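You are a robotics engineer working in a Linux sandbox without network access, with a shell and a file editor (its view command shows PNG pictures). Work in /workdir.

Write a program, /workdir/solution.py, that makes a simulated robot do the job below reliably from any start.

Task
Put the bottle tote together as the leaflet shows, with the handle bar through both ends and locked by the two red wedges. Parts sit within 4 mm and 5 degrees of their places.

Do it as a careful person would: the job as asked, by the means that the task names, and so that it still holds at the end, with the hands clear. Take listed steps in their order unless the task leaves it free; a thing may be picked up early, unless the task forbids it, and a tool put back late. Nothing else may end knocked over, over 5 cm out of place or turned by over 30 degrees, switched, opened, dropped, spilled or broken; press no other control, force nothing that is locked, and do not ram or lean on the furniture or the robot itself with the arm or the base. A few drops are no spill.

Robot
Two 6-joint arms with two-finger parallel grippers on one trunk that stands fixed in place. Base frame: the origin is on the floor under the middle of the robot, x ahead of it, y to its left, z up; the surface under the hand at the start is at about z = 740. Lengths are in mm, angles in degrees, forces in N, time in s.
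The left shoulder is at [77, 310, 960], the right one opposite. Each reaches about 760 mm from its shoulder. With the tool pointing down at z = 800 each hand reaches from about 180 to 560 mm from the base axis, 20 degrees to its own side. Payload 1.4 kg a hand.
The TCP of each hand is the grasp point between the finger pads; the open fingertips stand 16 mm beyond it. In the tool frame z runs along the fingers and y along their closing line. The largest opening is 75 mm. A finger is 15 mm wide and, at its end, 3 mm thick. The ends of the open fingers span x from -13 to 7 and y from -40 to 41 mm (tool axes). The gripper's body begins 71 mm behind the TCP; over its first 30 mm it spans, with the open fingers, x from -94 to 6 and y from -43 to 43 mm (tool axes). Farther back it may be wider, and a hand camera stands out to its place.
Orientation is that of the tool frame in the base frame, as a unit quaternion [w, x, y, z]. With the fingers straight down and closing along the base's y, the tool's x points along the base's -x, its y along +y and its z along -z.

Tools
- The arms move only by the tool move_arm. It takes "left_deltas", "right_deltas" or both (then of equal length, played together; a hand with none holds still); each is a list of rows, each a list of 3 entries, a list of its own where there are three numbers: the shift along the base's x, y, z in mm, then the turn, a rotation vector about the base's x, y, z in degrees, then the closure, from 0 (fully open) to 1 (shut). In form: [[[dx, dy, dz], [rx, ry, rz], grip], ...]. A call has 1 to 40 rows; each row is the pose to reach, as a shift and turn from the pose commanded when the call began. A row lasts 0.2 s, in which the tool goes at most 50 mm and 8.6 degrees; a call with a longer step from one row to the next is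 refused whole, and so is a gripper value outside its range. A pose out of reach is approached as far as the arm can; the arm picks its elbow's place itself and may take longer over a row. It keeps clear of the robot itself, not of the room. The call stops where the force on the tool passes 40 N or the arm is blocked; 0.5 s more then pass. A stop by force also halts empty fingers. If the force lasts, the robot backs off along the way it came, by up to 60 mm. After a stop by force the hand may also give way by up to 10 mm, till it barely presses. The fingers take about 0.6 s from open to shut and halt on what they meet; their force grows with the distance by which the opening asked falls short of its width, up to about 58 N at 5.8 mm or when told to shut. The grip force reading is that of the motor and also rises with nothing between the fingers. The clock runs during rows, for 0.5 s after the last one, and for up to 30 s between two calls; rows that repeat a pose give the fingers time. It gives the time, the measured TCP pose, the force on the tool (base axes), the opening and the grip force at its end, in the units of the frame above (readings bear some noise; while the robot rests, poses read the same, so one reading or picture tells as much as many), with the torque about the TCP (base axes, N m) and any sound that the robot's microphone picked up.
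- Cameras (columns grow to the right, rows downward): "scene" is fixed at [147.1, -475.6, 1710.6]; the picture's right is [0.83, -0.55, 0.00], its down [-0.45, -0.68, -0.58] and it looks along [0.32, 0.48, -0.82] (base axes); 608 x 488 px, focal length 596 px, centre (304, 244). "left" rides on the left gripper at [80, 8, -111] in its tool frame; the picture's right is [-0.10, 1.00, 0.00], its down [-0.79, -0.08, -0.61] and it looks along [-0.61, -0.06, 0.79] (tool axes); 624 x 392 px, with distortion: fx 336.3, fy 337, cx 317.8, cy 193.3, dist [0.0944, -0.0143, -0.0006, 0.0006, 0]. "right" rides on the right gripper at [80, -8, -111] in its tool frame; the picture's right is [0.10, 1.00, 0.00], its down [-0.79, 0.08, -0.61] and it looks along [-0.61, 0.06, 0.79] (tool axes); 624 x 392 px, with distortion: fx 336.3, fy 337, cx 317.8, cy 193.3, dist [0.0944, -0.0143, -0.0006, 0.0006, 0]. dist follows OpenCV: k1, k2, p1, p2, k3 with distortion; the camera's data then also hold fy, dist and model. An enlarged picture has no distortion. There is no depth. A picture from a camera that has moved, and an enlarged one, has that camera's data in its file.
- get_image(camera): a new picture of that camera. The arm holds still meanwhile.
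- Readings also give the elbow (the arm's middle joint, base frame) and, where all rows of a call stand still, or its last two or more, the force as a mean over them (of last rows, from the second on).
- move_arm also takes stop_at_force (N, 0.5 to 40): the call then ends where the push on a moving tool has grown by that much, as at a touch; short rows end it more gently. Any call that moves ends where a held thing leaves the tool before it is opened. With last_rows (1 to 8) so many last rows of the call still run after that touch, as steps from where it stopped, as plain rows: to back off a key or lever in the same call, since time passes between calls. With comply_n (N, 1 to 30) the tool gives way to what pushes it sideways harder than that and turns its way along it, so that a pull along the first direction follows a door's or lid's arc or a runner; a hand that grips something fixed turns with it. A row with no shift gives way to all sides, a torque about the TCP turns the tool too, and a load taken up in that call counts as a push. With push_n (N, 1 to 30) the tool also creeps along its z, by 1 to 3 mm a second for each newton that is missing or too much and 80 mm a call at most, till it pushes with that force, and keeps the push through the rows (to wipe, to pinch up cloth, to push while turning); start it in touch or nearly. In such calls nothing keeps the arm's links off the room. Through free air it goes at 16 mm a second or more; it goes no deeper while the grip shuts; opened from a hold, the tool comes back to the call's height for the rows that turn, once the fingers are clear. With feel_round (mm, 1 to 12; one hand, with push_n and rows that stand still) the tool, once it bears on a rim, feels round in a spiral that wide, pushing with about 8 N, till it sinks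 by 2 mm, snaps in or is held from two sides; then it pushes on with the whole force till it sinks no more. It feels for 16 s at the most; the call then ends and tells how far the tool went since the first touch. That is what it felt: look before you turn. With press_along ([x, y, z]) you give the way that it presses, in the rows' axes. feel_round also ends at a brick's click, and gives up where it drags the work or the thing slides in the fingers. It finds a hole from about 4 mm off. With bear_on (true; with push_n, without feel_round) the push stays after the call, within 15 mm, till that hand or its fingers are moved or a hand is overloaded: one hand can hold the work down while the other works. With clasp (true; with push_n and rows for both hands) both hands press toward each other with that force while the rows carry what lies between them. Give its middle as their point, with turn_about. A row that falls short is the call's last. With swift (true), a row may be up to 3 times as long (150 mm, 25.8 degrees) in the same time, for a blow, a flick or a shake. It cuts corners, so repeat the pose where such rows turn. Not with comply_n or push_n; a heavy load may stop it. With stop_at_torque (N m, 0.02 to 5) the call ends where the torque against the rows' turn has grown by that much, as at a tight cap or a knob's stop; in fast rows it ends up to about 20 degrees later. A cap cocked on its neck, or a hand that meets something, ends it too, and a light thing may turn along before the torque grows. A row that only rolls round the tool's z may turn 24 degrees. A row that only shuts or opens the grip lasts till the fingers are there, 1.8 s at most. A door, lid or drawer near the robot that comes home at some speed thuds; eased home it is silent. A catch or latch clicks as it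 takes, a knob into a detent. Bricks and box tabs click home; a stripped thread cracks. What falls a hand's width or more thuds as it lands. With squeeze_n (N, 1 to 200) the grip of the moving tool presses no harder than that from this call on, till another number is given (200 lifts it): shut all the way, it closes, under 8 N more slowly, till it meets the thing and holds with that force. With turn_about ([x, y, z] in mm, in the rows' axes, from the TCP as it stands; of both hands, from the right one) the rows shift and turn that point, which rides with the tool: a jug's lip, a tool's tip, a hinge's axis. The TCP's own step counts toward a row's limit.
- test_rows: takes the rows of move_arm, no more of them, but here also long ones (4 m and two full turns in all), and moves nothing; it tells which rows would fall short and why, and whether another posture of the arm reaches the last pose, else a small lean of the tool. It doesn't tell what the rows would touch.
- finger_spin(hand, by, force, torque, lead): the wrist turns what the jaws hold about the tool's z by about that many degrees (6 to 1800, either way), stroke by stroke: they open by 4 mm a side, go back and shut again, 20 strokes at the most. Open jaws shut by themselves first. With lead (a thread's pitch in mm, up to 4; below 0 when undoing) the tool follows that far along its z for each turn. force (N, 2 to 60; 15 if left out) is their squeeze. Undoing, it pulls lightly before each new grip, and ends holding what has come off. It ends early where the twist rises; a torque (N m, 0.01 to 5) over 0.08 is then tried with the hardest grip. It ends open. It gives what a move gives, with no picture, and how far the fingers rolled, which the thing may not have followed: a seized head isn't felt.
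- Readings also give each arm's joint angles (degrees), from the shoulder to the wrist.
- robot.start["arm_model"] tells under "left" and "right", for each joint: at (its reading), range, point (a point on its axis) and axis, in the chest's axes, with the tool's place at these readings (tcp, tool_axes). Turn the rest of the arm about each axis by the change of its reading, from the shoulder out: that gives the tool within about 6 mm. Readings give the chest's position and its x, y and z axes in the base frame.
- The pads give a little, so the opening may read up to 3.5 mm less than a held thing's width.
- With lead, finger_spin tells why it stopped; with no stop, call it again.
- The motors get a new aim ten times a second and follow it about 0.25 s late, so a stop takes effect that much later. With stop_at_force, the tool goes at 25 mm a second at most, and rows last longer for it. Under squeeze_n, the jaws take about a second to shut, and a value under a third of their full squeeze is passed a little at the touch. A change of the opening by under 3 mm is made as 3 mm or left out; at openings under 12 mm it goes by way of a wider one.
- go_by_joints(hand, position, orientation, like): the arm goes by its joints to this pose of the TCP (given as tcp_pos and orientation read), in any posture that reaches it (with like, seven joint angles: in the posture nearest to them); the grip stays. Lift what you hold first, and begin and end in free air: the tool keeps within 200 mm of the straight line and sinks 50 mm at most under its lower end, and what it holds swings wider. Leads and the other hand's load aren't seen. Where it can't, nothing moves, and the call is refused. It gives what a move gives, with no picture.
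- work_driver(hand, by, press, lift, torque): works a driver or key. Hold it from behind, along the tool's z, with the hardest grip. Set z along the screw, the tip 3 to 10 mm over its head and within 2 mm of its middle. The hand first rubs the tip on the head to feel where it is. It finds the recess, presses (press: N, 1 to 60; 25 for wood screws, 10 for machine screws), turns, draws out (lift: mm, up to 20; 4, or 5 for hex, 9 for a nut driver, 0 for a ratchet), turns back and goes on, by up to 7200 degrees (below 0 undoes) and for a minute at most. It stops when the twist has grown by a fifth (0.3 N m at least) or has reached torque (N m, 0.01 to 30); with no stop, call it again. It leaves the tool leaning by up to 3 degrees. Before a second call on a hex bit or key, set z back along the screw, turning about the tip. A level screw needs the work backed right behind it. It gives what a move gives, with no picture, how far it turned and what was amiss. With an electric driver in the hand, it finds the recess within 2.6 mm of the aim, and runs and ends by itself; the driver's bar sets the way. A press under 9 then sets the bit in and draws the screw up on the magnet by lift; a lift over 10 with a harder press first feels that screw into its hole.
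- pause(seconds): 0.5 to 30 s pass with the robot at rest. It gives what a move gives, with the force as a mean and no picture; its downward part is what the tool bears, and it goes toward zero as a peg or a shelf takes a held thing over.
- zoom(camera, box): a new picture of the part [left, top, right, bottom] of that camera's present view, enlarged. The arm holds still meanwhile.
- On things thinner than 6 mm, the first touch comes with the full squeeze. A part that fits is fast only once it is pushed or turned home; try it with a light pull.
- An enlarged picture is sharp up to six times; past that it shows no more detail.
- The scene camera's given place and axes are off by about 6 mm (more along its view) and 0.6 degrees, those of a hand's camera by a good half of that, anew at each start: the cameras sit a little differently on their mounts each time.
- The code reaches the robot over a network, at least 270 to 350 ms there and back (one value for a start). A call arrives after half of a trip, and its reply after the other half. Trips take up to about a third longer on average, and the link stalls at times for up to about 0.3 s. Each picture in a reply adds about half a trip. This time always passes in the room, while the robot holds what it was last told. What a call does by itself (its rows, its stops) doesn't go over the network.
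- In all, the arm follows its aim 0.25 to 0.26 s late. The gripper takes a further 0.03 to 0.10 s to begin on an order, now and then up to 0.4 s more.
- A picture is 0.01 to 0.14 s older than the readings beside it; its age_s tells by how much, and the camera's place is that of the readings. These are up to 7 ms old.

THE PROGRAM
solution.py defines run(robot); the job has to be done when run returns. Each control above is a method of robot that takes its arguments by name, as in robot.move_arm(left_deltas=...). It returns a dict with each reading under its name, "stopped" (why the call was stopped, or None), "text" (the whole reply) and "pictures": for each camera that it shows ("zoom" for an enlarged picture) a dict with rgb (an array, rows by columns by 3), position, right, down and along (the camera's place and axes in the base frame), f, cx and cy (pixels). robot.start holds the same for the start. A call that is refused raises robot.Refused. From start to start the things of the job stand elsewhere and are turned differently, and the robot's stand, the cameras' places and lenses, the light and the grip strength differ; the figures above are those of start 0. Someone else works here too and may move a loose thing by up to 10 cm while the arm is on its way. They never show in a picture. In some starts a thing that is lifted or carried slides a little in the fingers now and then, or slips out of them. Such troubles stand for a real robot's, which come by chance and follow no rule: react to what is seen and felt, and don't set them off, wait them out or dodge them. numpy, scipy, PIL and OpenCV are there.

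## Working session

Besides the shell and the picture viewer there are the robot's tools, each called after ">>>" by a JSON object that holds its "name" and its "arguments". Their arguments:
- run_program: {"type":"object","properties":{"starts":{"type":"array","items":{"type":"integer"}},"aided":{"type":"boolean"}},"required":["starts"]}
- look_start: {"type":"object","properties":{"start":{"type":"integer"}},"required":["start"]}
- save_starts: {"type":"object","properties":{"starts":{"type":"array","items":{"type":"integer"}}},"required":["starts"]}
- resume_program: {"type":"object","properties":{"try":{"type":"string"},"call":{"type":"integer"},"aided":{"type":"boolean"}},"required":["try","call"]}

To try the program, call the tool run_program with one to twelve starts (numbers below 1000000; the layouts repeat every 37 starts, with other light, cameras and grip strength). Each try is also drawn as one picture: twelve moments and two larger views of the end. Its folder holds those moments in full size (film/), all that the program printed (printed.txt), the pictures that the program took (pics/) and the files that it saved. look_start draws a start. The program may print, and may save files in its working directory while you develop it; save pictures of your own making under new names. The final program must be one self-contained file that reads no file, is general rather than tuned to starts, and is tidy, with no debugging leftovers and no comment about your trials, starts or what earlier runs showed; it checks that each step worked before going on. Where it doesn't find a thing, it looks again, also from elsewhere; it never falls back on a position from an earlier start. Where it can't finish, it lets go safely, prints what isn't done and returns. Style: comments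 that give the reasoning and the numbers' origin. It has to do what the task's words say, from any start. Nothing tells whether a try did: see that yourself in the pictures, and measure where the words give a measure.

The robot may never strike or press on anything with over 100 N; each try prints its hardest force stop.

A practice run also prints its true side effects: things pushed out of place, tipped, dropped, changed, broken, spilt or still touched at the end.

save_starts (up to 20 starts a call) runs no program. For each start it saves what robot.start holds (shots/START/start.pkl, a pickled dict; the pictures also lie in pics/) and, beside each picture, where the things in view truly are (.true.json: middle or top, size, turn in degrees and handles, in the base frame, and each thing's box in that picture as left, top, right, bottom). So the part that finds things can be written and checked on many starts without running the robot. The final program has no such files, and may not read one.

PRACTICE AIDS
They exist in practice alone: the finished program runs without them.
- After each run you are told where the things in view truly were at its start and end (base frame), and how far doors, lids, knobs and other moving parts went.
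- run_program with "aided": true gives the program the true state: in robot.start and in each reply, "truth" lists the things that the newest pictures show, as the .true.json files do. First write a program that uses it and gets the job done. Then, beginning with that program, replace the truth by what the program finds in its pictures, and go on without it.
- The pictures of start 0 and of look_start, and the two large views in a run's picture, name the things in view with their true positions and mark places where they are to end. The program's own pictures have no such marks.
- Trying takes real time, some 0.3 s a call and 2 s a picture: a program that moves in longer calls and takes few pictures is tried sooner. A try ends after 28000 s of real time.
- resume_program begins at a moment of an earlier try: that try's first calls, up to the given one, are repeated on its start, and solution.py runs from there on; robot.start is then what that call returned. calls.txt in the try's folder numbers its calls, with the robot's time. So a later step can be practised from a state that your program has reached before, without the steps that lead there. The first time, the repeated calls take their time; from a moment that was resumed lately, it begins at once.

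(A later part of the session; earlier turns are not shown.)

```bash
cd /workdir && cat src/20_vision.py src/25_search.py
```

```text
# ---------------------------------------------------------------------------
# Seeing.  The edges of the modelled bodies are projected into the pictures and
# the poses of cameras and parts are adjusted till they lie on the real edges.
# ---------------------------------------------------------------------------

# Hue of each material as (log red/green, log blue/green), which shading and shadows
# hardly change, and how far it strays.
HUES = {"cherry": (0.69, -0.51, 0.23), "walnut": (0.34, -0.26, 0.17), "pine": (0.26, -0.47, 0.17),
        "red": (1.1, -0.43, 0.3), "oak": (0.39, -0.51, 0.17), "board": (0.03, -0.06, 0.17),
        "table": (-0.2, -0.29, 0.15), "robot": (0.03, -0.07, 0.17), None: (0.15, -0.2, 0.65)}


def hue(rgb):
    # The offset keeps the grain of dark pixels from turning into colour; the square undoes the cameras'
    # flattening of bright tones.
    logs = np.log(rgb + 8.0) + 0.65 * (rgb / 255) ** 2
    return logs[..., (0, 2)] - logs[..., 1:2]


def looks_of(bodies, which):
    return np.array([HUES[body.solid.material] for body in bodies] + [HUES[None]])[which]


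class Camera(Frame):
    def __init__(self, name, T, parent=None, picture=None):
        super().__init__(T, parent)
        self.name, self.tint = name, np.zeros(2)
        self.whole = picture and View(self, picture)

    def window(self, points):
        """The box of the picture's shape that takes in the points; None if their middle is out of sight."""
        view = self.whole
        pixels, depth = view.project(points)
        if depth.min() < 20 or not view.shows(pixels.mean(0), 10):
            return None
        low, high = np.clip(view.raw(pixels).min(0), 0, view.size), np.clip(view.raw(pixels).max(0), 0, view.size)
        half = view.size / 2 * np.clip(((high - low) / view.size).max(), 1 / 6, 1)  # sharp up to six times
        middle = np.clip((low + high) / 2, half, view.size - half)
        return [int(edge) for edge in np.r_[middle - half, middle + half]]


class View:
    """One picture of a camera.  Pixels are those of an ideal pinhole; the lens is undone on reading."""

    def __init__(self, camera, picture, screens=()):
        self.picture = picture
        self.screens = list(screens)  # the robot's own bodies, which may be in the way
        self.camera, self.f, self.fy = camera, picture["f"], picture.get("fy", picture["f"])
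        self.middle = np.array([picture["cx"], picture["cy"]])
        self.lens = picture.get("dist")
        self.rgb = cv2.GaussianBlur(picture["rgb"].astype(np.float32), (0, 0), 0.7)
        self.size = np.array(self.rgb.shape[1::-1])

    def frozen(self):
        """A copy that stays true when the robot moves on."""
        view = copy.copy(self)
        view.camera = Camera(self.camera.name, self.camera.T)
        view.camera.tint = self.camera.tint
        view.screens = [Body(body.name, body.solid, body.T) for body in self.screens]
        return view

    def project(self, points):
        seen = apply(inv(self.camera.T), points)
        return self.middle + self.f * seen[..., :2] / np.maximum(seen[..., 2:], 1e-6), seen[..., 2]

    def rays(self, pixels):
        """Directions of the pixels, scaled to a depth of one."""
        flat = (np.reshape(pixels, (-1, 2)) - self.middle) / self.f
        return np.c_[flat, np.ones(len(flat))] @ self.camera.T[:3, :3].T

    def raw(self, pixels):
        """Where the pixels lie in the picture as taken (OpenCV's lens model)."""
        if self.lens is None:
            return pixels
        x, y = np.moveaxis(np.clip((pixels - self.middle) / self.f, -1.3, 1.3), -1, 0)
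        k1, k2, p1, p2, k3 = self.lens[:5]
        r2 = x * x + y * y
        swell = 1 + r2 * (k1 + r2 * (k2 + r2 * k3))
        return self.middle + np.stack([self.f * (x * swell + 2 * p1 * x * y + p2 * (r2 + 2 * x * x)),
                                       self.fy * (y * swell + 2 * p2 * x * y + p1 * (r2 + 2 * y * y))], -1)

    def shows(self, pixels, border=4):
        raw = self.raw(pixels)
        return ((raw > border) & (raw < self.size - border)).all(-1)

    def colours(self, pixels):
        grid = (self.raw(pixels).reshape(len(pixels), -1, 2) - 0.5).astype(np.float32)
        return cv2.remap(self.rgb, grid, None, cv2.INTER_LINEAR,
                         borderMode=cv2.BORDER_REPLICATE).reshape(*pixels.shape[:-1], 3)


class Marks:
    """Short stretches of the bodies' edges that a view should show, and the edges found near them."""

    LENGTH = 22  # px: long enough to average out grain, short enough to stand a few degrees of turn
    KEPT = 6     # candidate edges per stretch
    EASING = 0.58  # mm: the radius to which the parts' edges are rounded, as measured in enlarged pictures

    def __init__(self, view, bodies, wanted):
        self.view, self.bodies = view, bodies + view.screens
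        bodies = self.bodies
        chosen = [body.solid.edges[:None if body in wanted else 0] for body in bodies]
        ends, edge = self._cut(np.concatenate([apply(body.T, edges) for body, edges in zip(bodies, chosen)]))
        owner = np.repeat(np.arange(len(bodies)), list(map(len, chosen)))[edge]
        mitre = np.concatenate([body.solid.mitres[:len(edges)] @ body.T[:3, :3].T for body, edges in zip(bodies, chosen)])[edge]
        pixels, depth = view.project(ends)
        span = pixels[:, 1] - pixels[:, 0]
        across = unit(span[:, ::-1] * (-1, 1))
        # Rays on both sides of a stretch, near both of its ends, tell whether it shows and between what.
        probes = (pixels.mean(1)[:, None, None] + np.array([-0.35, 0.35])[:, None, None] * span[:, None, None]
                  + np.array([-1.2, 1.2])[:, None] * across[:, None, None])
        reach, which, normal = cast(view.camera.T[:3, 3], view.rays(probes), bodies)
        reach, which, normal = reach.reshape(-1, 2, 2), which.reshape(-1, 2, 2), normal.reshape(-1, 2, 2, 3)
        own_depth = depth @ np.array([[0.85, 0.15], [0.15, 0.85]])
        slack = (1 + 5 * own_depth / view.f)[..., None]
        gap = reach - own_depth[..., None]
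        shown = ((gap > -slack).all((1, 2)) & ((gap < slack) & (which == owner[:, None, None])).any(2).all(1)
                 & (which[:, 0] == which[:, 1]).all(1))
        # Between like faces of one material there is next to nothing to see.
        looks = looks_of(bodies, which[:, 0])
        alike = (looks[:, 0] == looks[:, 1]).all(1)
        shown &= ~(alike & ((normal[:, 0, 0] * normal[:, 0, 1]).sum(1) > 0.9))
        self.owner, self.point, self.looks = owner[shown], ends.mean(1)[shown], looks[shown]
        self.pixel, self.span, self.across = pixels.mean(1)[shown], span[shown], across[shown]
        self.depth, self.alike = depth.mean(1)[shown], alike[shown]
        # push: px across the stretch per mm of its shift in the world.
        flat = (self.pixel - view.middle) / view.f
        self.push = np.c_[self.across, -(self.across * flat).sum(1)] @ view.camera.T[:3, :3].T * (view.f / self.depth)[:, None]
        self.scale = np.linalg.norm(self.push, axis=1)
        # A rounded edge shows where the line of sight grazes it or, between two visible faces, at its middle.
        mitre = mitre[shown]
        out = (mitre * unit(self.push)).sum(1)
        seen = np.where(np.abs(out) > 1, np.sign(out), (unit(mitre) * unit(self.push)).sum(1))
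        self.pixel += self.across * (self.EASING * (seen - out) * self.scale)[:, None]

    def _cut(self, edges):
        pixels, depth = self.view.project(edges)
        length = np.linalg.norm(edges[:, 1] - edges[:, 0], axis=1)
        apparent = np.where(depth.min(1) > 30, np.linalg.norm(pixels[:, 1] - pixels[:, 0], axis=1), 1e4)
        count = np.clip(np.round(apparent / self.LENGTH), 1, np.maximum(length // 3, 1)).astype(int)
        edge = np.repeat(np.arange(len(edges)), count)
        start = np.arange(len(edge)) - np.repeat(np.cumsum(count) - count, count)
        share = (start[:, None] + np.array([0.06, 0.94])) / count[edge, None]
        ends = edges[edge, :1] + share[..., None] * (edges[edge, 1:] - edges[edge, :1])
        pixels, depth = self.view.project(ends)
        kept = self.view.shows(pixels).all(1) & (depth > 30).all(1) & (np.linalg.norm(pixels[:, 1] - pixels[:, 0], axis=1) > 4)
        return ends[kept], edge[kept]

    def slopes(self, frames):
        """How far each stretch moves across itself (px) per mm and degree of each frame's step."""
        columns = []
        for frame in frames:
            carried = np.array([body.rides_on(frame) for body in self.bodies], float)[self.owner]
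            sign = (carried - self.view.camera.rides_on(frame))[:, None]
            columns += [sign * self.push, sign * np.radians(np.cross(self.point - frame.centre, self.push))]
        return np.hstack(columns)

    def search(self, radius):
        """Find the colour steps within radius px of each stretch, and rate them by contrast and hue."""
        offsets = np.arange(-radius - 4, radius + 5.0)
        pixels = (self.pixel[:, None, None] + offsets[:, None, None] * self.across[:, None, None]
                  + np.linspace(-0.45, 0.45, 9)[:, None] * self.span[:, None, None])
        profile = self.view.colours(pixels).mean(2)
        step = np.linalg.norm(profile[:, 2:] - profile[:, :-2], axis=2)
        before, here, after = step[:, 2:-4], step[:, 3:-3], step[:, 4:-2]
        sides = np.stack([profile[:, :-8] + profile[:, 1:-7] + profile[:, 2:-6],
                          profile[:, 6:-2] + profile[:, 7:-1] + profile[:, 8:]], 2) / 3
        contrast = here / (profile[:, 4:-4].mean(2) + 25)
        hues = hue(sides) - self.view.camera.tint
        astray = (np.linalg.norm(hues - self.looks[:, None, :, :2], axis=3) / self.looks[:, None, :, 2]) ** 2
        merit = contrast ** 2 / (contrast ** 2 + 0.12 ** 2) / (1 + astray ** 2 / 2).prod(2)
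        merit *= (here > before) & (here >= after) & self.view.shows(pixels[:, 4:-4, 4], 3)
        place = offsets[4:-4] + np.clip((before - after) / (2 * (before - 2 * here + after) - 1e-9), -0.5, 0.5)
        best = np.argsort(-merit, axis=1)[:, :self.KEPT]
        self.sides = np.take_along_axis(sides, best[..., None, None], 1)
        return np.take_along_axis(place, best, 1), np.take_along_axis(merit, best, 1)


def agree(slopes, places, merits, spread, noise, tries):
    """The step of the frames on which most stretches agree, by trial of many guided guesses.

    A guess takes a few stretches one after another, draws for each one of the edges that are still
    possible, and narrows its own uncertainty by it (a Kalman update)."""
    count = len(spread)
    mean, cover = np.zeros((tries, count)), np.tile(spread, (tries, 1, 1))
    chance = merits.max(1) ** 2 / (merits.sum(1) + 0.3) + 1e-6
    each = np.arange(tries)
    for _ in range(2 * count + 4):
        # Of a handful of stretches, the one that is still least foreseeable tells the most.
        offer = RANDOM.choice(len(slopes), (tries, 3), p=chance / chance.sum())
        doubt = ((slopes[offer] @ cover) * slopes[offer]).sum(2) / noise[offer] ** 2
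        pick = offer[each, doubt.argmax(1)]
        row = slopes[pick]
        gain = (cover @ row[..., None])[..., 0]
        variance = (gain * row).sum(1) + noise[pick] ** 2
        miss = places[pick] - (row * mean).sum(1)[:, None]
        odds = np.c_[merits[pick] * np.exp(-miss ** 2 / (2 * variance[:, None])), np.full(tries, 0.04)]
        drawn = (odds.cumsum(1) < RANDOM.random((tries, 1)) * odds.sum(1, keepdims=True)).sum(1)
        taken = (drawn < miss.shape[1]) / variance
        mean += gain * (taken * miss[each, np.minimum(drawn, miss.shape[1] - 1)])[:, None]
        cover -= gain[:, :, None] * gain[:, None] * taken[:, None, None]
    mean[0] = 0

    def score(steps):
        miss = (places - (steps @ slopes.T)[..., None]) / noise[:, None]
        fit = (merits * np.maximum(1 - miss ** 2 / 4, 0)).max(2)
        return np.log1p(fit / 0.25).sum(1) - (steps @ inv(spread) * steps).sum(1)

    leaders = mean[np.argsort(-score(mean))[:8]]
    leaders = np.array([settle(slopes, places, merits, spread, noise, s, np.zeros(count))[0] for s in leaders])
    return leaders[score(leaders).argmax()]


def settle(slopes, places, merits, spread, noise, step, expected):
    """Robust least squares on the nearest good edge of each stretch, starting from step."""
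    stiffness = inv(spread)
    each = np.arange(len(slopes))
    for _ in range(6):
        miss = (places - (slopes @ step)[:, None]) / noise[:, None]
        trust = merits / (merits + 0.15) * np.maximum(1 - miss ** 2 / 9, 0) ** 2
        best = trust.argmax(1)
        # Neighbouring stretches err together, so each counts as a third of a measurement.
        weighted = slopes.T * trust[each, best] / (3 * noise ** 2)
        cover = inv(weighted @ slopes + stiffness)
        step = cover @ (weighted @ places[each, best] + stiffness @ expected)
    return step, cover, trust[each, best], best


def doubt(mm, degrees):
    """Covariance of a pose that is good to so many mm and degrees (one number or one per axis)."""
    return np.diag(np.r_[np.broadcast_to(mm, 3), np.broadcast_to(degrees, 3)].astype(float) ** 2)


def doubt_about(T, cover, pivot):
    """A covariance that is given in the axes of T and about its origin, for steps about pivot instead."""
    R = T[:3, :3]
    carry = np.block([[R, np.radians(np.cross(R.T, pivot - T[:3, 3])).T], [np.zeros((3, 3)), R]])
    return carry @ cover @ carry.T


def placement(picture):
    """The camera's pose in the robot's frame, as the picture's data give it."""
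    axes = np.array([picture["right"], picture["down"], picture["along"]]).T
    return pose(picture["position"], Rotation.from_matrix(axes).as_matrix())


class Fit:
    """Adjusts the free frames ({frame: covariance}) till the wanted bodies' edges match the views."""

    def __init__(self, views, bodies, free, wanted=None, search=True, expected=None):
        self.frames = list(free)
        self.spread = block_diag(*free.values())
        self.views, self.bodies, self.wanted = views, bodies, bodies if wanted is None else wanted
        self.start = [(expected or {}).get(frame, frame.local) for frame in self.frames]
        self.cover, self.marks, self.trust = self.spread, [], []
        for coarse in ([True] if search else []) + [False, False]:
            self._improve(coarse)

    def _improve(self, coarse):
        self.marks = [m for m in (Marks(view, self.bodies, self.wanted) for view in self.views) if len(m.owner)]
        if not self.marks:
            return
        slopes, places, merits, noise = [], [], [], []
        for marks in self.marks:
            slopes.append(marks.slopes(self.frames))
            wander = np.sqrt(((slopes[-1] @ self.spread) * slopes[-1]).sum(1))
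            radius = int(np.clip(2.5 * np.percentile(wander, 80), 5, 110)) if coarse else 5
            place, merit = marks.search(radius)
            places.append(place)
            merits.append(merit)
            # Edges are found to half a pixel; the parts' eased corners blur them by a fifth of a mm.
            noise.append(np.hypot(1 + radius / 100 if coarse else 0.5, 0.2 * marks.scale))
        slopes, places, merits, noise = (np.concatenate(a) for a in (slopes, places, merits, noise))
        step, expected = np.zeros(len(self.spread)), []
        for frame, start in zip(self.frames, self.start):
            expected.append(step_between(frame.T, frame.T @ inv(frame.local) @ start, frame.centre))
        if coarse:
            step = agree(slopes, places, merits, self.spread, noise, 300)
        else:
            step, self.cover, trust, best = settle(slopes, places, merits, self.spread, noise, step,
                                                   np.concatenate(expected))
            cuts = np.cumsum([len(m.owner) for m in self.marks])[:-1]
            self.trust, self.best = np.split(trust, cuts), np.split(best, cuts)
        after = [inv(f.T @ inv(f.local)) @ moved(f.T, s, f.centre) for f, s in zip(self.frames, step.reshape(-1, 6))]
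        for frame, local in zip(self.frames, after):
            frame.local = local

    def sought(self, bodies=None):
        """How many stretches of these bodies the views should show."""
        return sum(bodies is None or marks.bodies[i] in bodies for marks in self.marks for i in marks.owner)

    def support(self, bodies=None, camera=None):
        """How many stretches of these bodies were found where they belong, and their share of all."""
        found = [t[[bodies is None or m.bodies[i] in bodies for i in m.owner]] > 0.3
                 for m, t in zip(self.marks, self.trust) if camera in (None, m.view.camera)]
        found = np.concatenate(found + [np.zeros(0, bool)])
        return int(found.sum()), found.sum() / max(len(found), 1)

    def learn_tints(self):
        """Each camera has a colour cast of its own; the faces beside the edges that were found give it."""
        for marks, trust, best in zip(self.marks, self.trust, self.best):
            sides = marks.sides[np.arange(len(best)), best]
            known = (trust > 0.3)[:, None] & (marks.looks[..., 2] < 0.25) & (sides.mean(2) > 50)
            if known.sum() > 60:
                camera = marks.view.camera
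                camera.tint = (camera.tint + np.median((hue(sides) - marks.looks[..., :2])[known], axis=0)) / 2

    def doubt_of(self, frame):
        at = 6 * self.frames.index(frame)
        return self.cover[at:at + 6, at:at + 6]


# ---------------------------------------------------------------------------
# Searching by colour, for what may be too far from its expected place for the
# edges to lock on: the board at the start, and parts that lie about.
# ---------------------------------------------------------------------------

UPRIGHTS = Rotation.create_group("O").as_matrix()  # the 24 ways of putting a box down


def hue_misfit(view, colours, looks):
    return (np.linalg.norm(hue(colours) - view.camera.tint - looks[..., :2], axis=-1) / looks[..., 2]) ** 2


def likely_stands(view, bodies, height):
    """Poses of the robot in the world at which the view's colours match the bodies as seen from above.

    The view's camera is still in the robot's frame; height is that of the board."""
    above = np.array([0, 0, 3000.0])
    rays = box(np.arange(-160, 250, 22), np.arange(-470, 480, 22), (0,)) - above
    reach, which, _ = cast(above, rays, bodies)
    points = above + reach[:, None] * rays
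    looks = looks_of(bodies, which)
    places = box(np.arange(300, 700, 10), np.arange(-250, 260, 10), (height,))
    found = []
    for yaw in range(-24, 25, 3):
        pixels, _ = view.project(apply(pose(turn=Z * yaw), points) + places[:, None])
        score = (np.exp(-hue_misfit(view, view.colours(pixels), looks)) * view.shows(pixels)).sum(1)
        found.append((score.max(), yaw, places[score.argmax()]))
    return [inv(pose(place, Z * yaw)) for _, yaw, place in sorted(found, reverse=True)[:3]]


def colour_share(body, views, bodies):
    """Of the places where the views should show the body, the share that looks more like it than what is behind."""
    matches = [np.zeros(0, bool)]
    for view in views:
        others = [other for other in bodies + view.screens if other is not body]
        pixels, depth = view.project(apply(body.T, body.solid.filling[:150]))
        pixels = pixels[view.shows(pixels) & (depth > 30)]
        if len(pixels):
            eye, rays = view.camera.T[:3, 3], view.rays(pixels)
            reach, which, _ = cast(eye, rays, others)
            colours, looks = view.colours(pixels), looks_of(others, which)
            behind = np.where(looks[:, 2] < 0.5, hue_misfit(view, colours, looks), 9)
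            match = hue_misfit(view, colours, np.array(HUES[body.solid.material])) < np.minimum(behind + 0.3, 2)
            matches.append(match[cast(eye, rays, [body])[0] < reach])
    matches = np.concatenate(matches)
    return matches.sum() / max(len(matches), 1)


class Stains:
    """Where a view shows a material that the known bodies don't account for."""

    GRID = 3  # px

    def __init__(self, view, bodies, material):
        self.view, bodies = view, bodies + view.screens
        self.pixels = np.stack(np.meshgrid(*(np.arange(0, n, self.GRID) + 1.5 for n in view.size)), -1)
        depth, which, _ = cast(view.camera.T[:3, 3], view.rays(self.pixels), bodies)
        self.depth = depth.reshape(self.pixels.shape[:2])
        looks = looks_of(bodies, which.reshape(self.depth.shape))
        colours = view.colours(self.pixels)
        sought = hue_misfit(view, colours, np.array(HUES[material]))
        # From 1 for the sought colour where another was expected, to -1 for any other colour.
        self.worth = np.clip(np.minimum(hue_misfit(view, colours, looks), 2.5) + 0.15 - 1.5 * sought, -1, 1)
        self.worth *= view.shows(self.pixels) & np.isfinite(self.depth) & (looks[..., 2] < 0.5)

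    def at(self, points):
        pixels, depth = self.view.project(points)
        column, row = np.moveaxis(np.clip(pixels / self.GRID, 0, np.subtract(self.depth.shape[::-1], 1)).astype(int), -1, 0)
        return self.worth[row, column] * (depth > 30) * (depth < self.depth[row, column] + 6)

    def draw(self, count):
        """Points that could be what stains the view, at up to 100 mm before the known surfaces."""
        chance = cv2.erode(np.maximum(self.worth, 0), np.ones((2, 2))).ravel() ** 2 + 1e-9
        drawn = RANDOM.choice(len(chance), count, p=chance / chance.sum())
        depth = np.minimum(self.depth.ravel()[drawn], 3000) - 100 * RANDOM.random(count) ** 2
        return self.view.camera.T[:3, 3] + depth[:, None] * self.view.rays(self.pixels.reshape(-1, 2)[drawn])


def likely_poses(solid, views, bodies):
    """Poses at which the solid fills the stains of all the views, by breeding from the best of many guesses."""
    stains = [Stains(view, bodies, solid.material) for view in views]
    inside = solid.filling[:120] - solid.centre
    surfaces = [body for body in bodies if body.solid in (TABLE, BOARD, FLOOR)]

    def ranked(turns, centres):
        points = inside @ turns.transpose(0, 2, 1) + centres[:, None]
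        sunk = sum(body.solid.distance(apply(inv(body.T), points[:, :30])) < -2 for body in surfaces)
        score = sum(stain.at(points).mean(1) for stain in stains) - len(stains) * (sunk + (points[:, :30, 2] < -40)).mean(1)
        order = np.argsort(-score)
        return turns[order], centres[order], score[order]

    centres = np.vstack([stain.draw(6000 // len(stains)) for stain in stains])
    count = len(centres)
    turns = (Rotation.from_rotvec(Z * RANDOM.uniform(0, 7, (count, 1))).as_matrix() @ UPRIGHTS[RANDOM.integers(24, size=count)])
    centres -= (turns @ inside[RANDOM.integers(len(inside), size=count), :, None])[..., 0]
    turns, centres, score = ranked(turns, centres)
    for kept in (400, 300, 200, 150, 100, 80, 60, 60, 60, 60, 60, 60):
        parents = RANDOM.integers(kept, size=2000)
        vigour = 10 ** RANDOM.uniform(-1.2, 0, (2000, 1))
        # A part looks much the same when it is turned over, so a share of the offspring is.
        flips = UPRIGHTS[RANDOM.integers(24, size=2000)]
        flips[RANDOM.random(2000) > 0.3] = np.eye(3)
        nudges = Rotation.from_rotvec(vigour * RANDOM.normal(size=(2000, 3)) * (10, 10, 20), degrees=True).as_matrix()
        turns, centres, score = ranked(
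            np.concatenate([turns[:kept], nudges @ turns[parents] @ flips]),
            np.concatenate([centres[:kept], centres[parents] + vigour * RANDOM.normal(size=(2000, 3)) * (18, 18, 8)]))
    best = pose(centres[0], turns[0])
    # Colour tells little about how a slim part is rolled, or which way up it is.
    rolled = [best @ pose(turn=roll * X) @ pose(-solid.centre) for roll in (0, 180, 30, 210, -30, 150, 90, 270, 60, 240, -60, 120)]
    return rolled if score[0] > 0.1 else []
```

```bash
cd /workdir && cat src/30_kin.py src/40_arm.py src/45_jobs.py
```

```text
# ---------------------------------------------------------------------------
# The arm: a turning base, three parallel pitch joints, a wrist yaw and a roll.
# Link lengths and ranges are those of robot.start["arm_model"]; the angles are
# counted so that one set of formulas serves both arms.
# ---------------------------------------------------------------------------

UPPER_ARM, FOREARM, WRIST_LINK = np.array([0, 0, 264.0]), np.array([245.0, 0, 60]), np.array([74.0, 0, 0])
TOOL_ON_WRIST = pose((166.3, 0, -44), (0, 90, 0))
# The elbow's limit is set 14 degrees short of the straight arm, which leaves 4 mm of reach for corrections.
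LIMITS = np.array([(-148, 148), (-88, 118), (-62, 85), (-88, 88), (-88, 88), (-118, 118)], float)
JOINT_AXES = np.array([Z, Y, Y, Y, Z, X])
LINKS = np.array([(0, 0, 0), (20, 0, 0), UPPER_ARM, FOREARM, WRIST_LINK, (0, 0, 0)])


def chain(base, angles):
    """Poses of the six joints and of the tool."""
    turns = Rotation.from_rotvec(JOINT_AXES * np.reshape(angles, (6, 1)), degrees=True).as_matrix()
    poses = [pose(base)]
    for link, turn in zip(LINKS, turns):
        poses.append(poses[-1] @ pose(link, turn))
    return poses[1:] + [poses[-1] @ TOOL_ON_WRIST]


def angles_for(base, T):
    """Elbow-up joint angles for tool poses (any leading shape); NaN where the arm is too short."""
    wrist = T @ inv(TOOL_ON_WRIST)
    x, y, z = np.moveaxis(wrist[..., :3, 3] - base, -1, 0)
    swing = np.arctan2(y, x)
    c, s = np.cos(swing)[..., None], np.sin(swing)[..., None]
    out, side = c * wrist[..., 0, :3] + s * wrist[..., 1, :3], c * wrist[..., 1, :3] - s * wrist[..., 0, :3]
    pitch = np.arctan2(-wrist[..., 2, 0], out[..., 0])
    pitch = np.where(pitch < -np.pi / 2, pitch + 2 * np.pi, pitch)
    r, h = np.hypot(x, y) - LINKS[1, 0] - WRIST_LINK[0] * np.cos(pitch), z + WRIST_LINK[0] * np.sin(pitch)
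    a, b = UPPER_ARM[2], np.linalg.norm(FOREARM)
    with np.errstate(invalid="ignore"):
        bend = np.arccos((r * r + h * h - a * a - b * b) / (2 * a * b))
    shoulder = np.arctan2(r, h) - np.arctan2(b * np.sin(bend), a + b * np.cos(bend))
    elbow = bend - np.arctan2(FOREARM[0], FOREARM[2])
    return np.degrees(np.stack([swing, shoulder, elbow, pitch - shoulder - elbow,
                                np.arcsin(np.clip(side[..., 0], -1, 1)), np.arctan2(-side[..., 2], side[..., 1])], -1))


def leeway(angles):
    """Degrees to the nearest joint limit; very negative out of reach."""
    return np.nan_to_num(np.minimum(angles - LIMITS[:, 0], LIMITS[:, 1] - angles), nan=-99).min(-1)


def finger(side):
    """A finger with its inner face at y = 0, from its sections (z, back edge, thickness)."""
    sections = [box((back, 6.5), (0, side * thick), (z,))
                for z, back, thick in ((16, -4.5, 3), (-12, -28, 6.5), (-46, -63, 19), (-53, -94, 22), (-62, -94, 22))]
    return Solid([np.vstack(pair) for pair in zip(sections, sections[1:])], "robot", outlined=False)


# The robot's shape, measured in enlarged pictures: the fingers closely, the rest a little too large.
FINGERS = [finger(1), finger(-1)]
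PALM = Solid([box((-95, 8), (-43, 43), (-86, -62)), box((-95, -15), (-29, 29), (-112, -86)),
              box((-73, -15), (-29, 29), (-192, -112)), box((-15, 72), (-12, 12), (-128, -114)),
              box((70, 105), (-22, 22), (-137, -101))], "robot", outlined=False)
LIMBS = [Solid([piece], "robot", outlined=False) for piece in (
    box((-35, 35), (-42, 42), (130, 300)),
    np.vstack([box((-38, 38), (-45, 45), (-35, 92)), box((210, 278), (-40, 40), (28, 92))]),
    np.vstack([box((-32, 32), (-40, 40), (-32, 32)), box((42, 106), (-32, 32), (-32, 82))]))]
TRUNK = Solid([box((-90, 155), (-445, 445), (600, 900)), box((-95, -20), (-35, 35), (900, 1380)),
               box((-95, 90), (-70, 70), (1380, 1700))]
              + both(box((15, 115), (255, 345), (900, 1000)), flip=(1, -1, 1)), "robot", outlined=False)
SHOULDERS = {"left": np.array([60, 300, 960.0]), "right": np.array([60, -300, 960.0])}
WIDE_OPEN = 75.0


def hand_at(T, opening):
    return [(solid, shifted(T, side * T[:3, 1] * opening / 2)) for solid, side in zip(FINGERS, (1, -1))] + [(PALM, T)]


class Trouble(Exception):
    """A step didn't go as planned; the caller takes stock and tries again."""


class Arm(Frame):
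    """One arm.  As a frame it is the true pose of the tool in the world.

    The readings are up to 6 degrees off.  Most of that is explained by constant errors, which a Kalman
    filter learns from the pictures of the hand's camera; the rest holds only near the last picture."""

    OFFSETS, SHOULDER, MOUNT, REST = slice(0, 6), slice(6, 9), slice(9, 15), slice(15, 21)
    SPREAD = np.r_[0.8, 0.6, 1, 3, 1.5, 3, 12, 6, 6, [3.5] * 3, [0.4] * 3, [1.6] * 3, [0.4] * 3]
    LEVERS = np.array([8, 8, 6, 4, 3.5, 3])  # about how many mm the hand and its load move per degree of a joint
    # Measured between aims and readings: a joint gives by so many degrees per N m of a load, and its friction
    # leaves it so many degrees behind.
    GIVE = np.array([0.8, 0.8, 0.9, 5.5, 5.5, 5.5])
    FRICTION = np.array([0.12, 0.34, 0.36, 0.36, 0.25, 0.25])

    def __init__(self, robot, side, stand):
        super().__init__(pivot=(0, 0, -100))
        self.robot, self.side, self.stand = robot, side, stand
        self.errors, self.cover = np.zeros(21), np.diag(self.SPREAD ** 2)
        self.load, self.reading = None, None
        self.drag = np.zeros(6)  # from -1 to 1: the way that each joint last moved
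        self.lag = np.zeros(6)   # by how much the joints fall short beyond what give and friction explain
        self._read(robot.start)
        self.aim, self.wanted, self.asked = self.reading, self.angles, self.opening
        picture = robot.start["pictures"][side]
        self.mount = inv(self.reading) @ placement(picture)
        self.camera = Camera(side, self.mount, self, picture)
        self.bodies = [Body(side, solid, parent=self) for solid in FINGERS + [PALM] + LIMBS]
        self.refresh()
        self.sighted = False  # whether its camera has been placed by a picture since the last long move

    def _read(self, reply):
        w, x, y, z = reply[self.side + "_orientation"]
        self.reading = pose(reply[self.side + "_tcp_pos"], Rotation.from_quat([x, y, z, w]).as_matrix())
        self.opening = reply[self.side + "_opening"]
        # The joint readings are given to a tenth of a degree only; the pose gives the angles more finely.
        self.angles = angles_for(SHOULDERS[self.side], self.reading)
        if np.isnan(self.angles).any():
            swing, shoulder, _, elbow, pitch, yaw, roll = reply[self.side + "_joint angles"]
            self.angles = np.array([-swing, shoulder, elbow - 90, pitch, yaw - 90, -roll])

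    def refresh(self):
        self.T = self.links(self.angles)[-1]
        self.camera.local = moved(self.mount, self.errors[self.MOUNT])
        for body, (_, T) in zip(self.bodies, self.shape(self.angles, self.opening)):
            body.T = T

    def links(self, angles, errors=None):
        """True poses of the joints and the tool for angles as read."""
        errors = self.errors if errors is None else errors
        poses = [self.stand @ T for T in chain(SHOULDERS[self.side] + errors[self.SHOULDER], angles + errors[self.OFFSETS])]
        return poses[:-1] + [poses[-1] @ pose(*errors[self.REST].reshape(2, 3))]

    def angles_for(self, T):
        """The angles that would be read with the tool truly at T."""
        T = inv(self.stand) @ T @ inv(pose(*self.errors[self.REST].reshape(2, 3)))
        return angles_for(SHOULDERS[self.side] + self.errors[self.SHOULDER], T) - self.errors[self.OFFSETS]

    def shape(self, angles, opening):
        poses = self.links(angles)
        return hand_at(poses[-1], opening) + list(zip(LIMBS, poses[1:4]))

    def _view_slopes(self):
        """How the camera moves, as a step of this frame, per unit of each error."""
        now, *nudged = [self.links(self.angles, errors)[-1] @ moved(self.mount, errors[self.MOUNT])
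                        for errors in self.errors + 0.01 * np.eye(22, 21, -1)]
        return np.array([step_between(now, T, self.centre) for T in nudged]).T / 0.01

    def doubt(self):
        """The covariance of the camera's pose as the filter expects it, as a step of this frame."""
        slopes = self._view_slopes()
        return slopes @ self.cover @ slopes.T

    def learn(self, cover):
        """Take in that a fit has put the camera where it is now, with this covariance."""
        seen, load = self.camera.T, self.load and self.load.T
        self.refresh()
        slopes = self._view_slopes()
        prior = slopes @ self.cover @ slopes.T
        gain = self.cover @ slopes.T @ inv(prior)
        self.cover = self.cover - gain @ (prior - cover) @ gain.T
        for _ in range(3):
            self.errors = self.errors + gain @ step_between(self.camera.T, seen, self.centre)
            self.refresh()
        if self.load:
            self.load.T = load
        self._forget(6)
        self.sighted = True

    def distrust(self, factor):
        """The pictures put the hand much farther off than the filter expects."""
        self.cover[self.REST, self.REST] += np.diag(factor * self.SPREAD[self.REST]) ** 2

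    def _forget(self, travel):
        """What the model misses is alike over about 200 mm of travel."""
        keep = np.ones(21)
        keep[self.REST] = np.exp(-travel / 200)
        self.cover = self.cover * np.outer(keep, keep) + np.diag((1 - keep ** 2) * self.SPREAD ** 2)
        return keep

    def move(self, angles=(), opening=None, rest=0, **options):
        """Run through the joint angles, one to a row, with the lag allowed for; then stay for rest rows."""
        self.asked = self.asked if opening is None else opening
        if np.isnan(angles).any():
            raise Trouble(f"the {self.side} arm can't reach there")
        aims = [self.aim]
        for last, row in zip([self.angles, *angles], angles):
            self.drag += (np.sign(row - last) - self.drag) * (1 - np.exp(-np.abs(row - last) / 0.25))
            self.wanted = row
            aim = chain(SHOULDERS[self.side], row + self.sag(row) + self.FRICTION * self.drag + self.lag)[-1]
            step = step_between(aims[-1], aim)
            # A row may go 50 mm and 8.6 degrees.
            aims += between(aims[-1], aim, 1 + int(max(np.linalg.norm(step[:3]) / 45, np.linalg.norm(step[3:]) / 8)))
        aims = aims[1:] + [aims[-1]] * rest
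        for batch in np.array_split(aims, 1 + (len(aims) - 1) // 40):
            steps = [step_between(self.aim, aim).round(3).tolist() for aim in batch]
            rows = [[step[:3], step[3:], float(np.clip(1 - self.asked / WIDE_OPEN, 0, 1))] for step in steps]
            reply = self.robot.move_arm(**{self.side + "_deltas": rows}, **options)
            before, self.aim = self.angles, batch[-1]
            self._read(reply)
            travel = np.linalg.norm((self.angles - before) * self.LEVERS)
            self.errors = self.errors * self._forget(travel)
            self.sighted &= travel < 1
            self.refresh()
            if reply["stopped"] or "out of reach" in reply["text"]:
                # The command now stands about where the arm does.
                self.aim, self.lag = self.reading, np.zeros(6)
            if self.load and self.opening < THINNEST:
                self.load.lost = True
                self.let_go()
                raise Trouble("the part slipped out of the fingers")
            if reply["stopped"] or "out of reach" in reply["text"]:
                raise Trouble(f"the {self.side} arm was stopped: {reply['stopped'] or 'out of reach'}")

    def slide(self, poses, pace=6, **options):
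        """Take the tool on straight lines through true poses, at pace mm a row."""
        path = [self.T]
        for T in poses:
            step = step_between(path[-1], T)
            path += between(path[-1], T, 1 + int(np.linalg.norm(step * (1, 1, 1, 2, 2, 2)) / pace))
        self.move(self.angles_for(np.array(path[1:])), **options)

    def sag(self, angles):
        """How far the joints give under the load."""
        if not self.load:
            return 0
        poses = chain(np.zeros(3), angles)
        middle = apply(poses[-1] @ self.load.local, self.load.solid.filling.mean(0))
        levers = [np.cross(middle - T[:3, 3], Z) @ T[:3, :3] @ axis for T, axis in zip(poses, JOINT_AXES)]
        return self.GIVE * levers * self.load.solid.weight / 1000

    def allow_for_lag(self, share=0.25):
        """After a move through free air: the next one will fall short in much the same way."""
        self.lag = np.clip(self.lag + share * (self.wanted - self.angles), -0.8, 0.8)

    @contextmanager
    def imagined_at(self, angles):
        real, self.angles = self.angles, angles
        self.refresh()
        yield
        self.angles = real
        self.refresh()

    def hold(self, part):
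        self.load = part
        part.ride_on(self)

    def let_go(self):
        if self.load.parent is self:
            self.load.ride_on(None)
        self.load = None


# ---------------------------------------------------------------------------
# The leaflet: where each part goes and by which way it gets there.
# ---------------------------------------------------------------------------

def misplacement(part, T):
    """How far each of the part's corners is from where it would be at T."""
    return apply(part.T, part.solid.corners) - apply(T, part.solid.corners)


class Way:
    """A part's last stretch to its seat, by the distance that is left.

    gates: distances at which a joint begins.  swerve: (distance, step) pairs that take the part aside on the
    way.  stop: the distance at which it is let go."""

    def __init__(self, seat, start, gates, heading=-Z, swerve=((0, np.zeros(6)),), pivot=(0, 0, 0), stop=0, cost=0):
        self.seat, self.start, self.gates, self.heading = seat, start, gates, heading
        self.swerve, self.pivot, self.stop, self.cost = swerve, apply(seat, pivot), stop, cost
        self.bottoms = heading[2] < 0  # only the bar, which goes in sideways, meets no stop

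    def at(self, left):
        knots, steps = zip(*self.swerve)
        step = np.array([np.interp(left, knots, column) for column in np.transpose(steps)])
        return shifted(moved(self.seat, step, self.pivot), -self.heading * left)

    def holds(self, part):
        """Whether the part is in its joints on this way, or just before them."""
        return any(np.abs(misplacement(part, self.at(left))).max() < 25 + part.solid.size[2] / 12
                   for left in np.arange(0, self.gates[0] - 5, 10))

    def stations(self, start, end, spacing):
        """Distances from start to end, both included, that miss no bend of the way."""
        even = np.linspace(start, end, 2 + int(abs(start - end) / spacing))
        knots = [knot for knot, _ in self.swerve if min(start, end) < knot < max(start, end)]
        return sorted([*even, *knots], reverse=bool(start > end))


class Job:
    """One part of the leaflet.  joints: (the mate's solid, a point of the joint, the axes in which it binds)."""

    def __init__(self, name, solid, seat, ways, joints):
        self.name, self.solid, self.joints = name, solid, joints
        # Every part is the same when turned half round about its upright.
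        self.seats = [seat, seat @ pose(turn=180 * Z)]
        self.ways = [way for seat in self.seats for way in ways(seat)]
        self.part = None


def tilt(lean, yaw=0):
    """The step that leans a part towards the robot and turns it about the upright."""
    return np.r_[0, 0, 0, turn_of(pose(turn=-lean * Y) @ pose(turn=yaw * Z))]


def end_job(side):
    # The tenon is 8 mm deep.
    return Job("end", END, pose((0, 94 * side, 10)), lambda seat: [Way(seat, 32, [8])],
               [(FLOOR, (x, 94 * side, 18), (X, Y)) for x in (-55, 55)])


def long_divider_job():
    # Between the ends it has 1 mm to spare, so it comes in askew and is squared just above its groove.  The hand
    # stands upright between the ends; where the arm is too short for that, the divider leans towards the robot
    # by as much as the play allows at the depth where it is let go.
    def way(seat, lean, yaw, **terms):
        askew = tilt(1.5 * lean + 4, yaw)
        return Way(seat, 84, [8], **terms, swerve=[(8, tilt(lean)), (14, tilt(lean + 1)), (22, askew), (34, askew),
                                                   (84, askew - np.r_[100 * X, 0, 0, 0])])

    def ways(seat):
        return [way(seat, lean, yaw, stop=stop, cost=cost) for yaw in (-40, 40)
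                for lean, stop, cost in ((0, 0, 0), (3, 0, 0.5), (6, 1, 2.5), (9, 3, 6), (12, 4, 11))]

    return Job("long divider", LONG, pose((0, 0, 10), ALONG_Y), ways,
               [joint for y in (-88, 88) for joint in ((FLOOR, (0, y, 18), (X,)), (END, (0, y, 50), (Y,)))])


def short_divider_job():
    # Its notch meets the long divider's top edge first, and the long divider's notch 34 mm further down.
    return Job("short divider", SHORT, pose((0, 0, 18)), lambda seat: [Way(seat, 88, [68, 34])],
               [(LONG, (0, 0, 75), (X, Y))])


def rail_job(side):
    # Its notches meet the ends 40 mm above the seat, the ends' notches 20 mm above it.  Where the arm is too
    # short to hold it upright it may lean as much as the 1.5 mm of play allow at the depth where it is let go.
    def ways(seat):
        return [Way(seat, 60, [40, 20], swerve=[(0, tilt(lean))], pivot=(0, 0, 30), stop=stop, cost=cost)
                for lean, stop, cost in ((0, 0, 0), (2.5, 0, 1), (5, 9, 3), (8, 12, 6))]

    return Job("rail", RAIL, pose((68 * side, 0, 58), ALONG_Y), ways,
               [(END, (68 * side, y, 92), (X, Y)) for y in (-94, 94)])


def bar_job():
    # Its nose meets the first window 228 mm before the seat and the second 40 mm before it.  It is carried
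    # 0.7 mm above the sills: higher up it would lift the ends.
    return Job("handle bar", BAR, pose((0, 0, 160), ALONG_Y),
               lambda seat: [Way(seat, 245, [226, 38], side * Y, [(0, tilt(lean) + np.r_[0.7 * Z, 0, 0, 0])],
                                 pivot=(0, 0, 11), cost=lean) for side in (1, -1) for lean in (0, 2)],
               [(END, (0, y, 171), (X, Y)) for y in (-94, 94)])


def wedge_job(side):
    # It keeps 4 mm off the end till its tongue is below the end's top.
    return Job("wedge", WEDGE, pose((0, 106.75 * side, 152)),
               lambda seat: [Way(seat, 62, [30], swerve=[(36, np.zeros(6)), (42, np.r_[4 * side * Y, 0, 0, 0])])],
               [(BAR, (0, 106.75 * side, 182), (X, Y))])


def leaflet():
    """The steps in the leaflet's order; of a pair, the one that is harder to get at comes first."""
    return [end_job(-1), end_job(1), long_divider_job(), short_divider_job(), rail_job(1), rail_job(-1),
            bar_job(), wedge_job(-1), wedge_job(1)]
```

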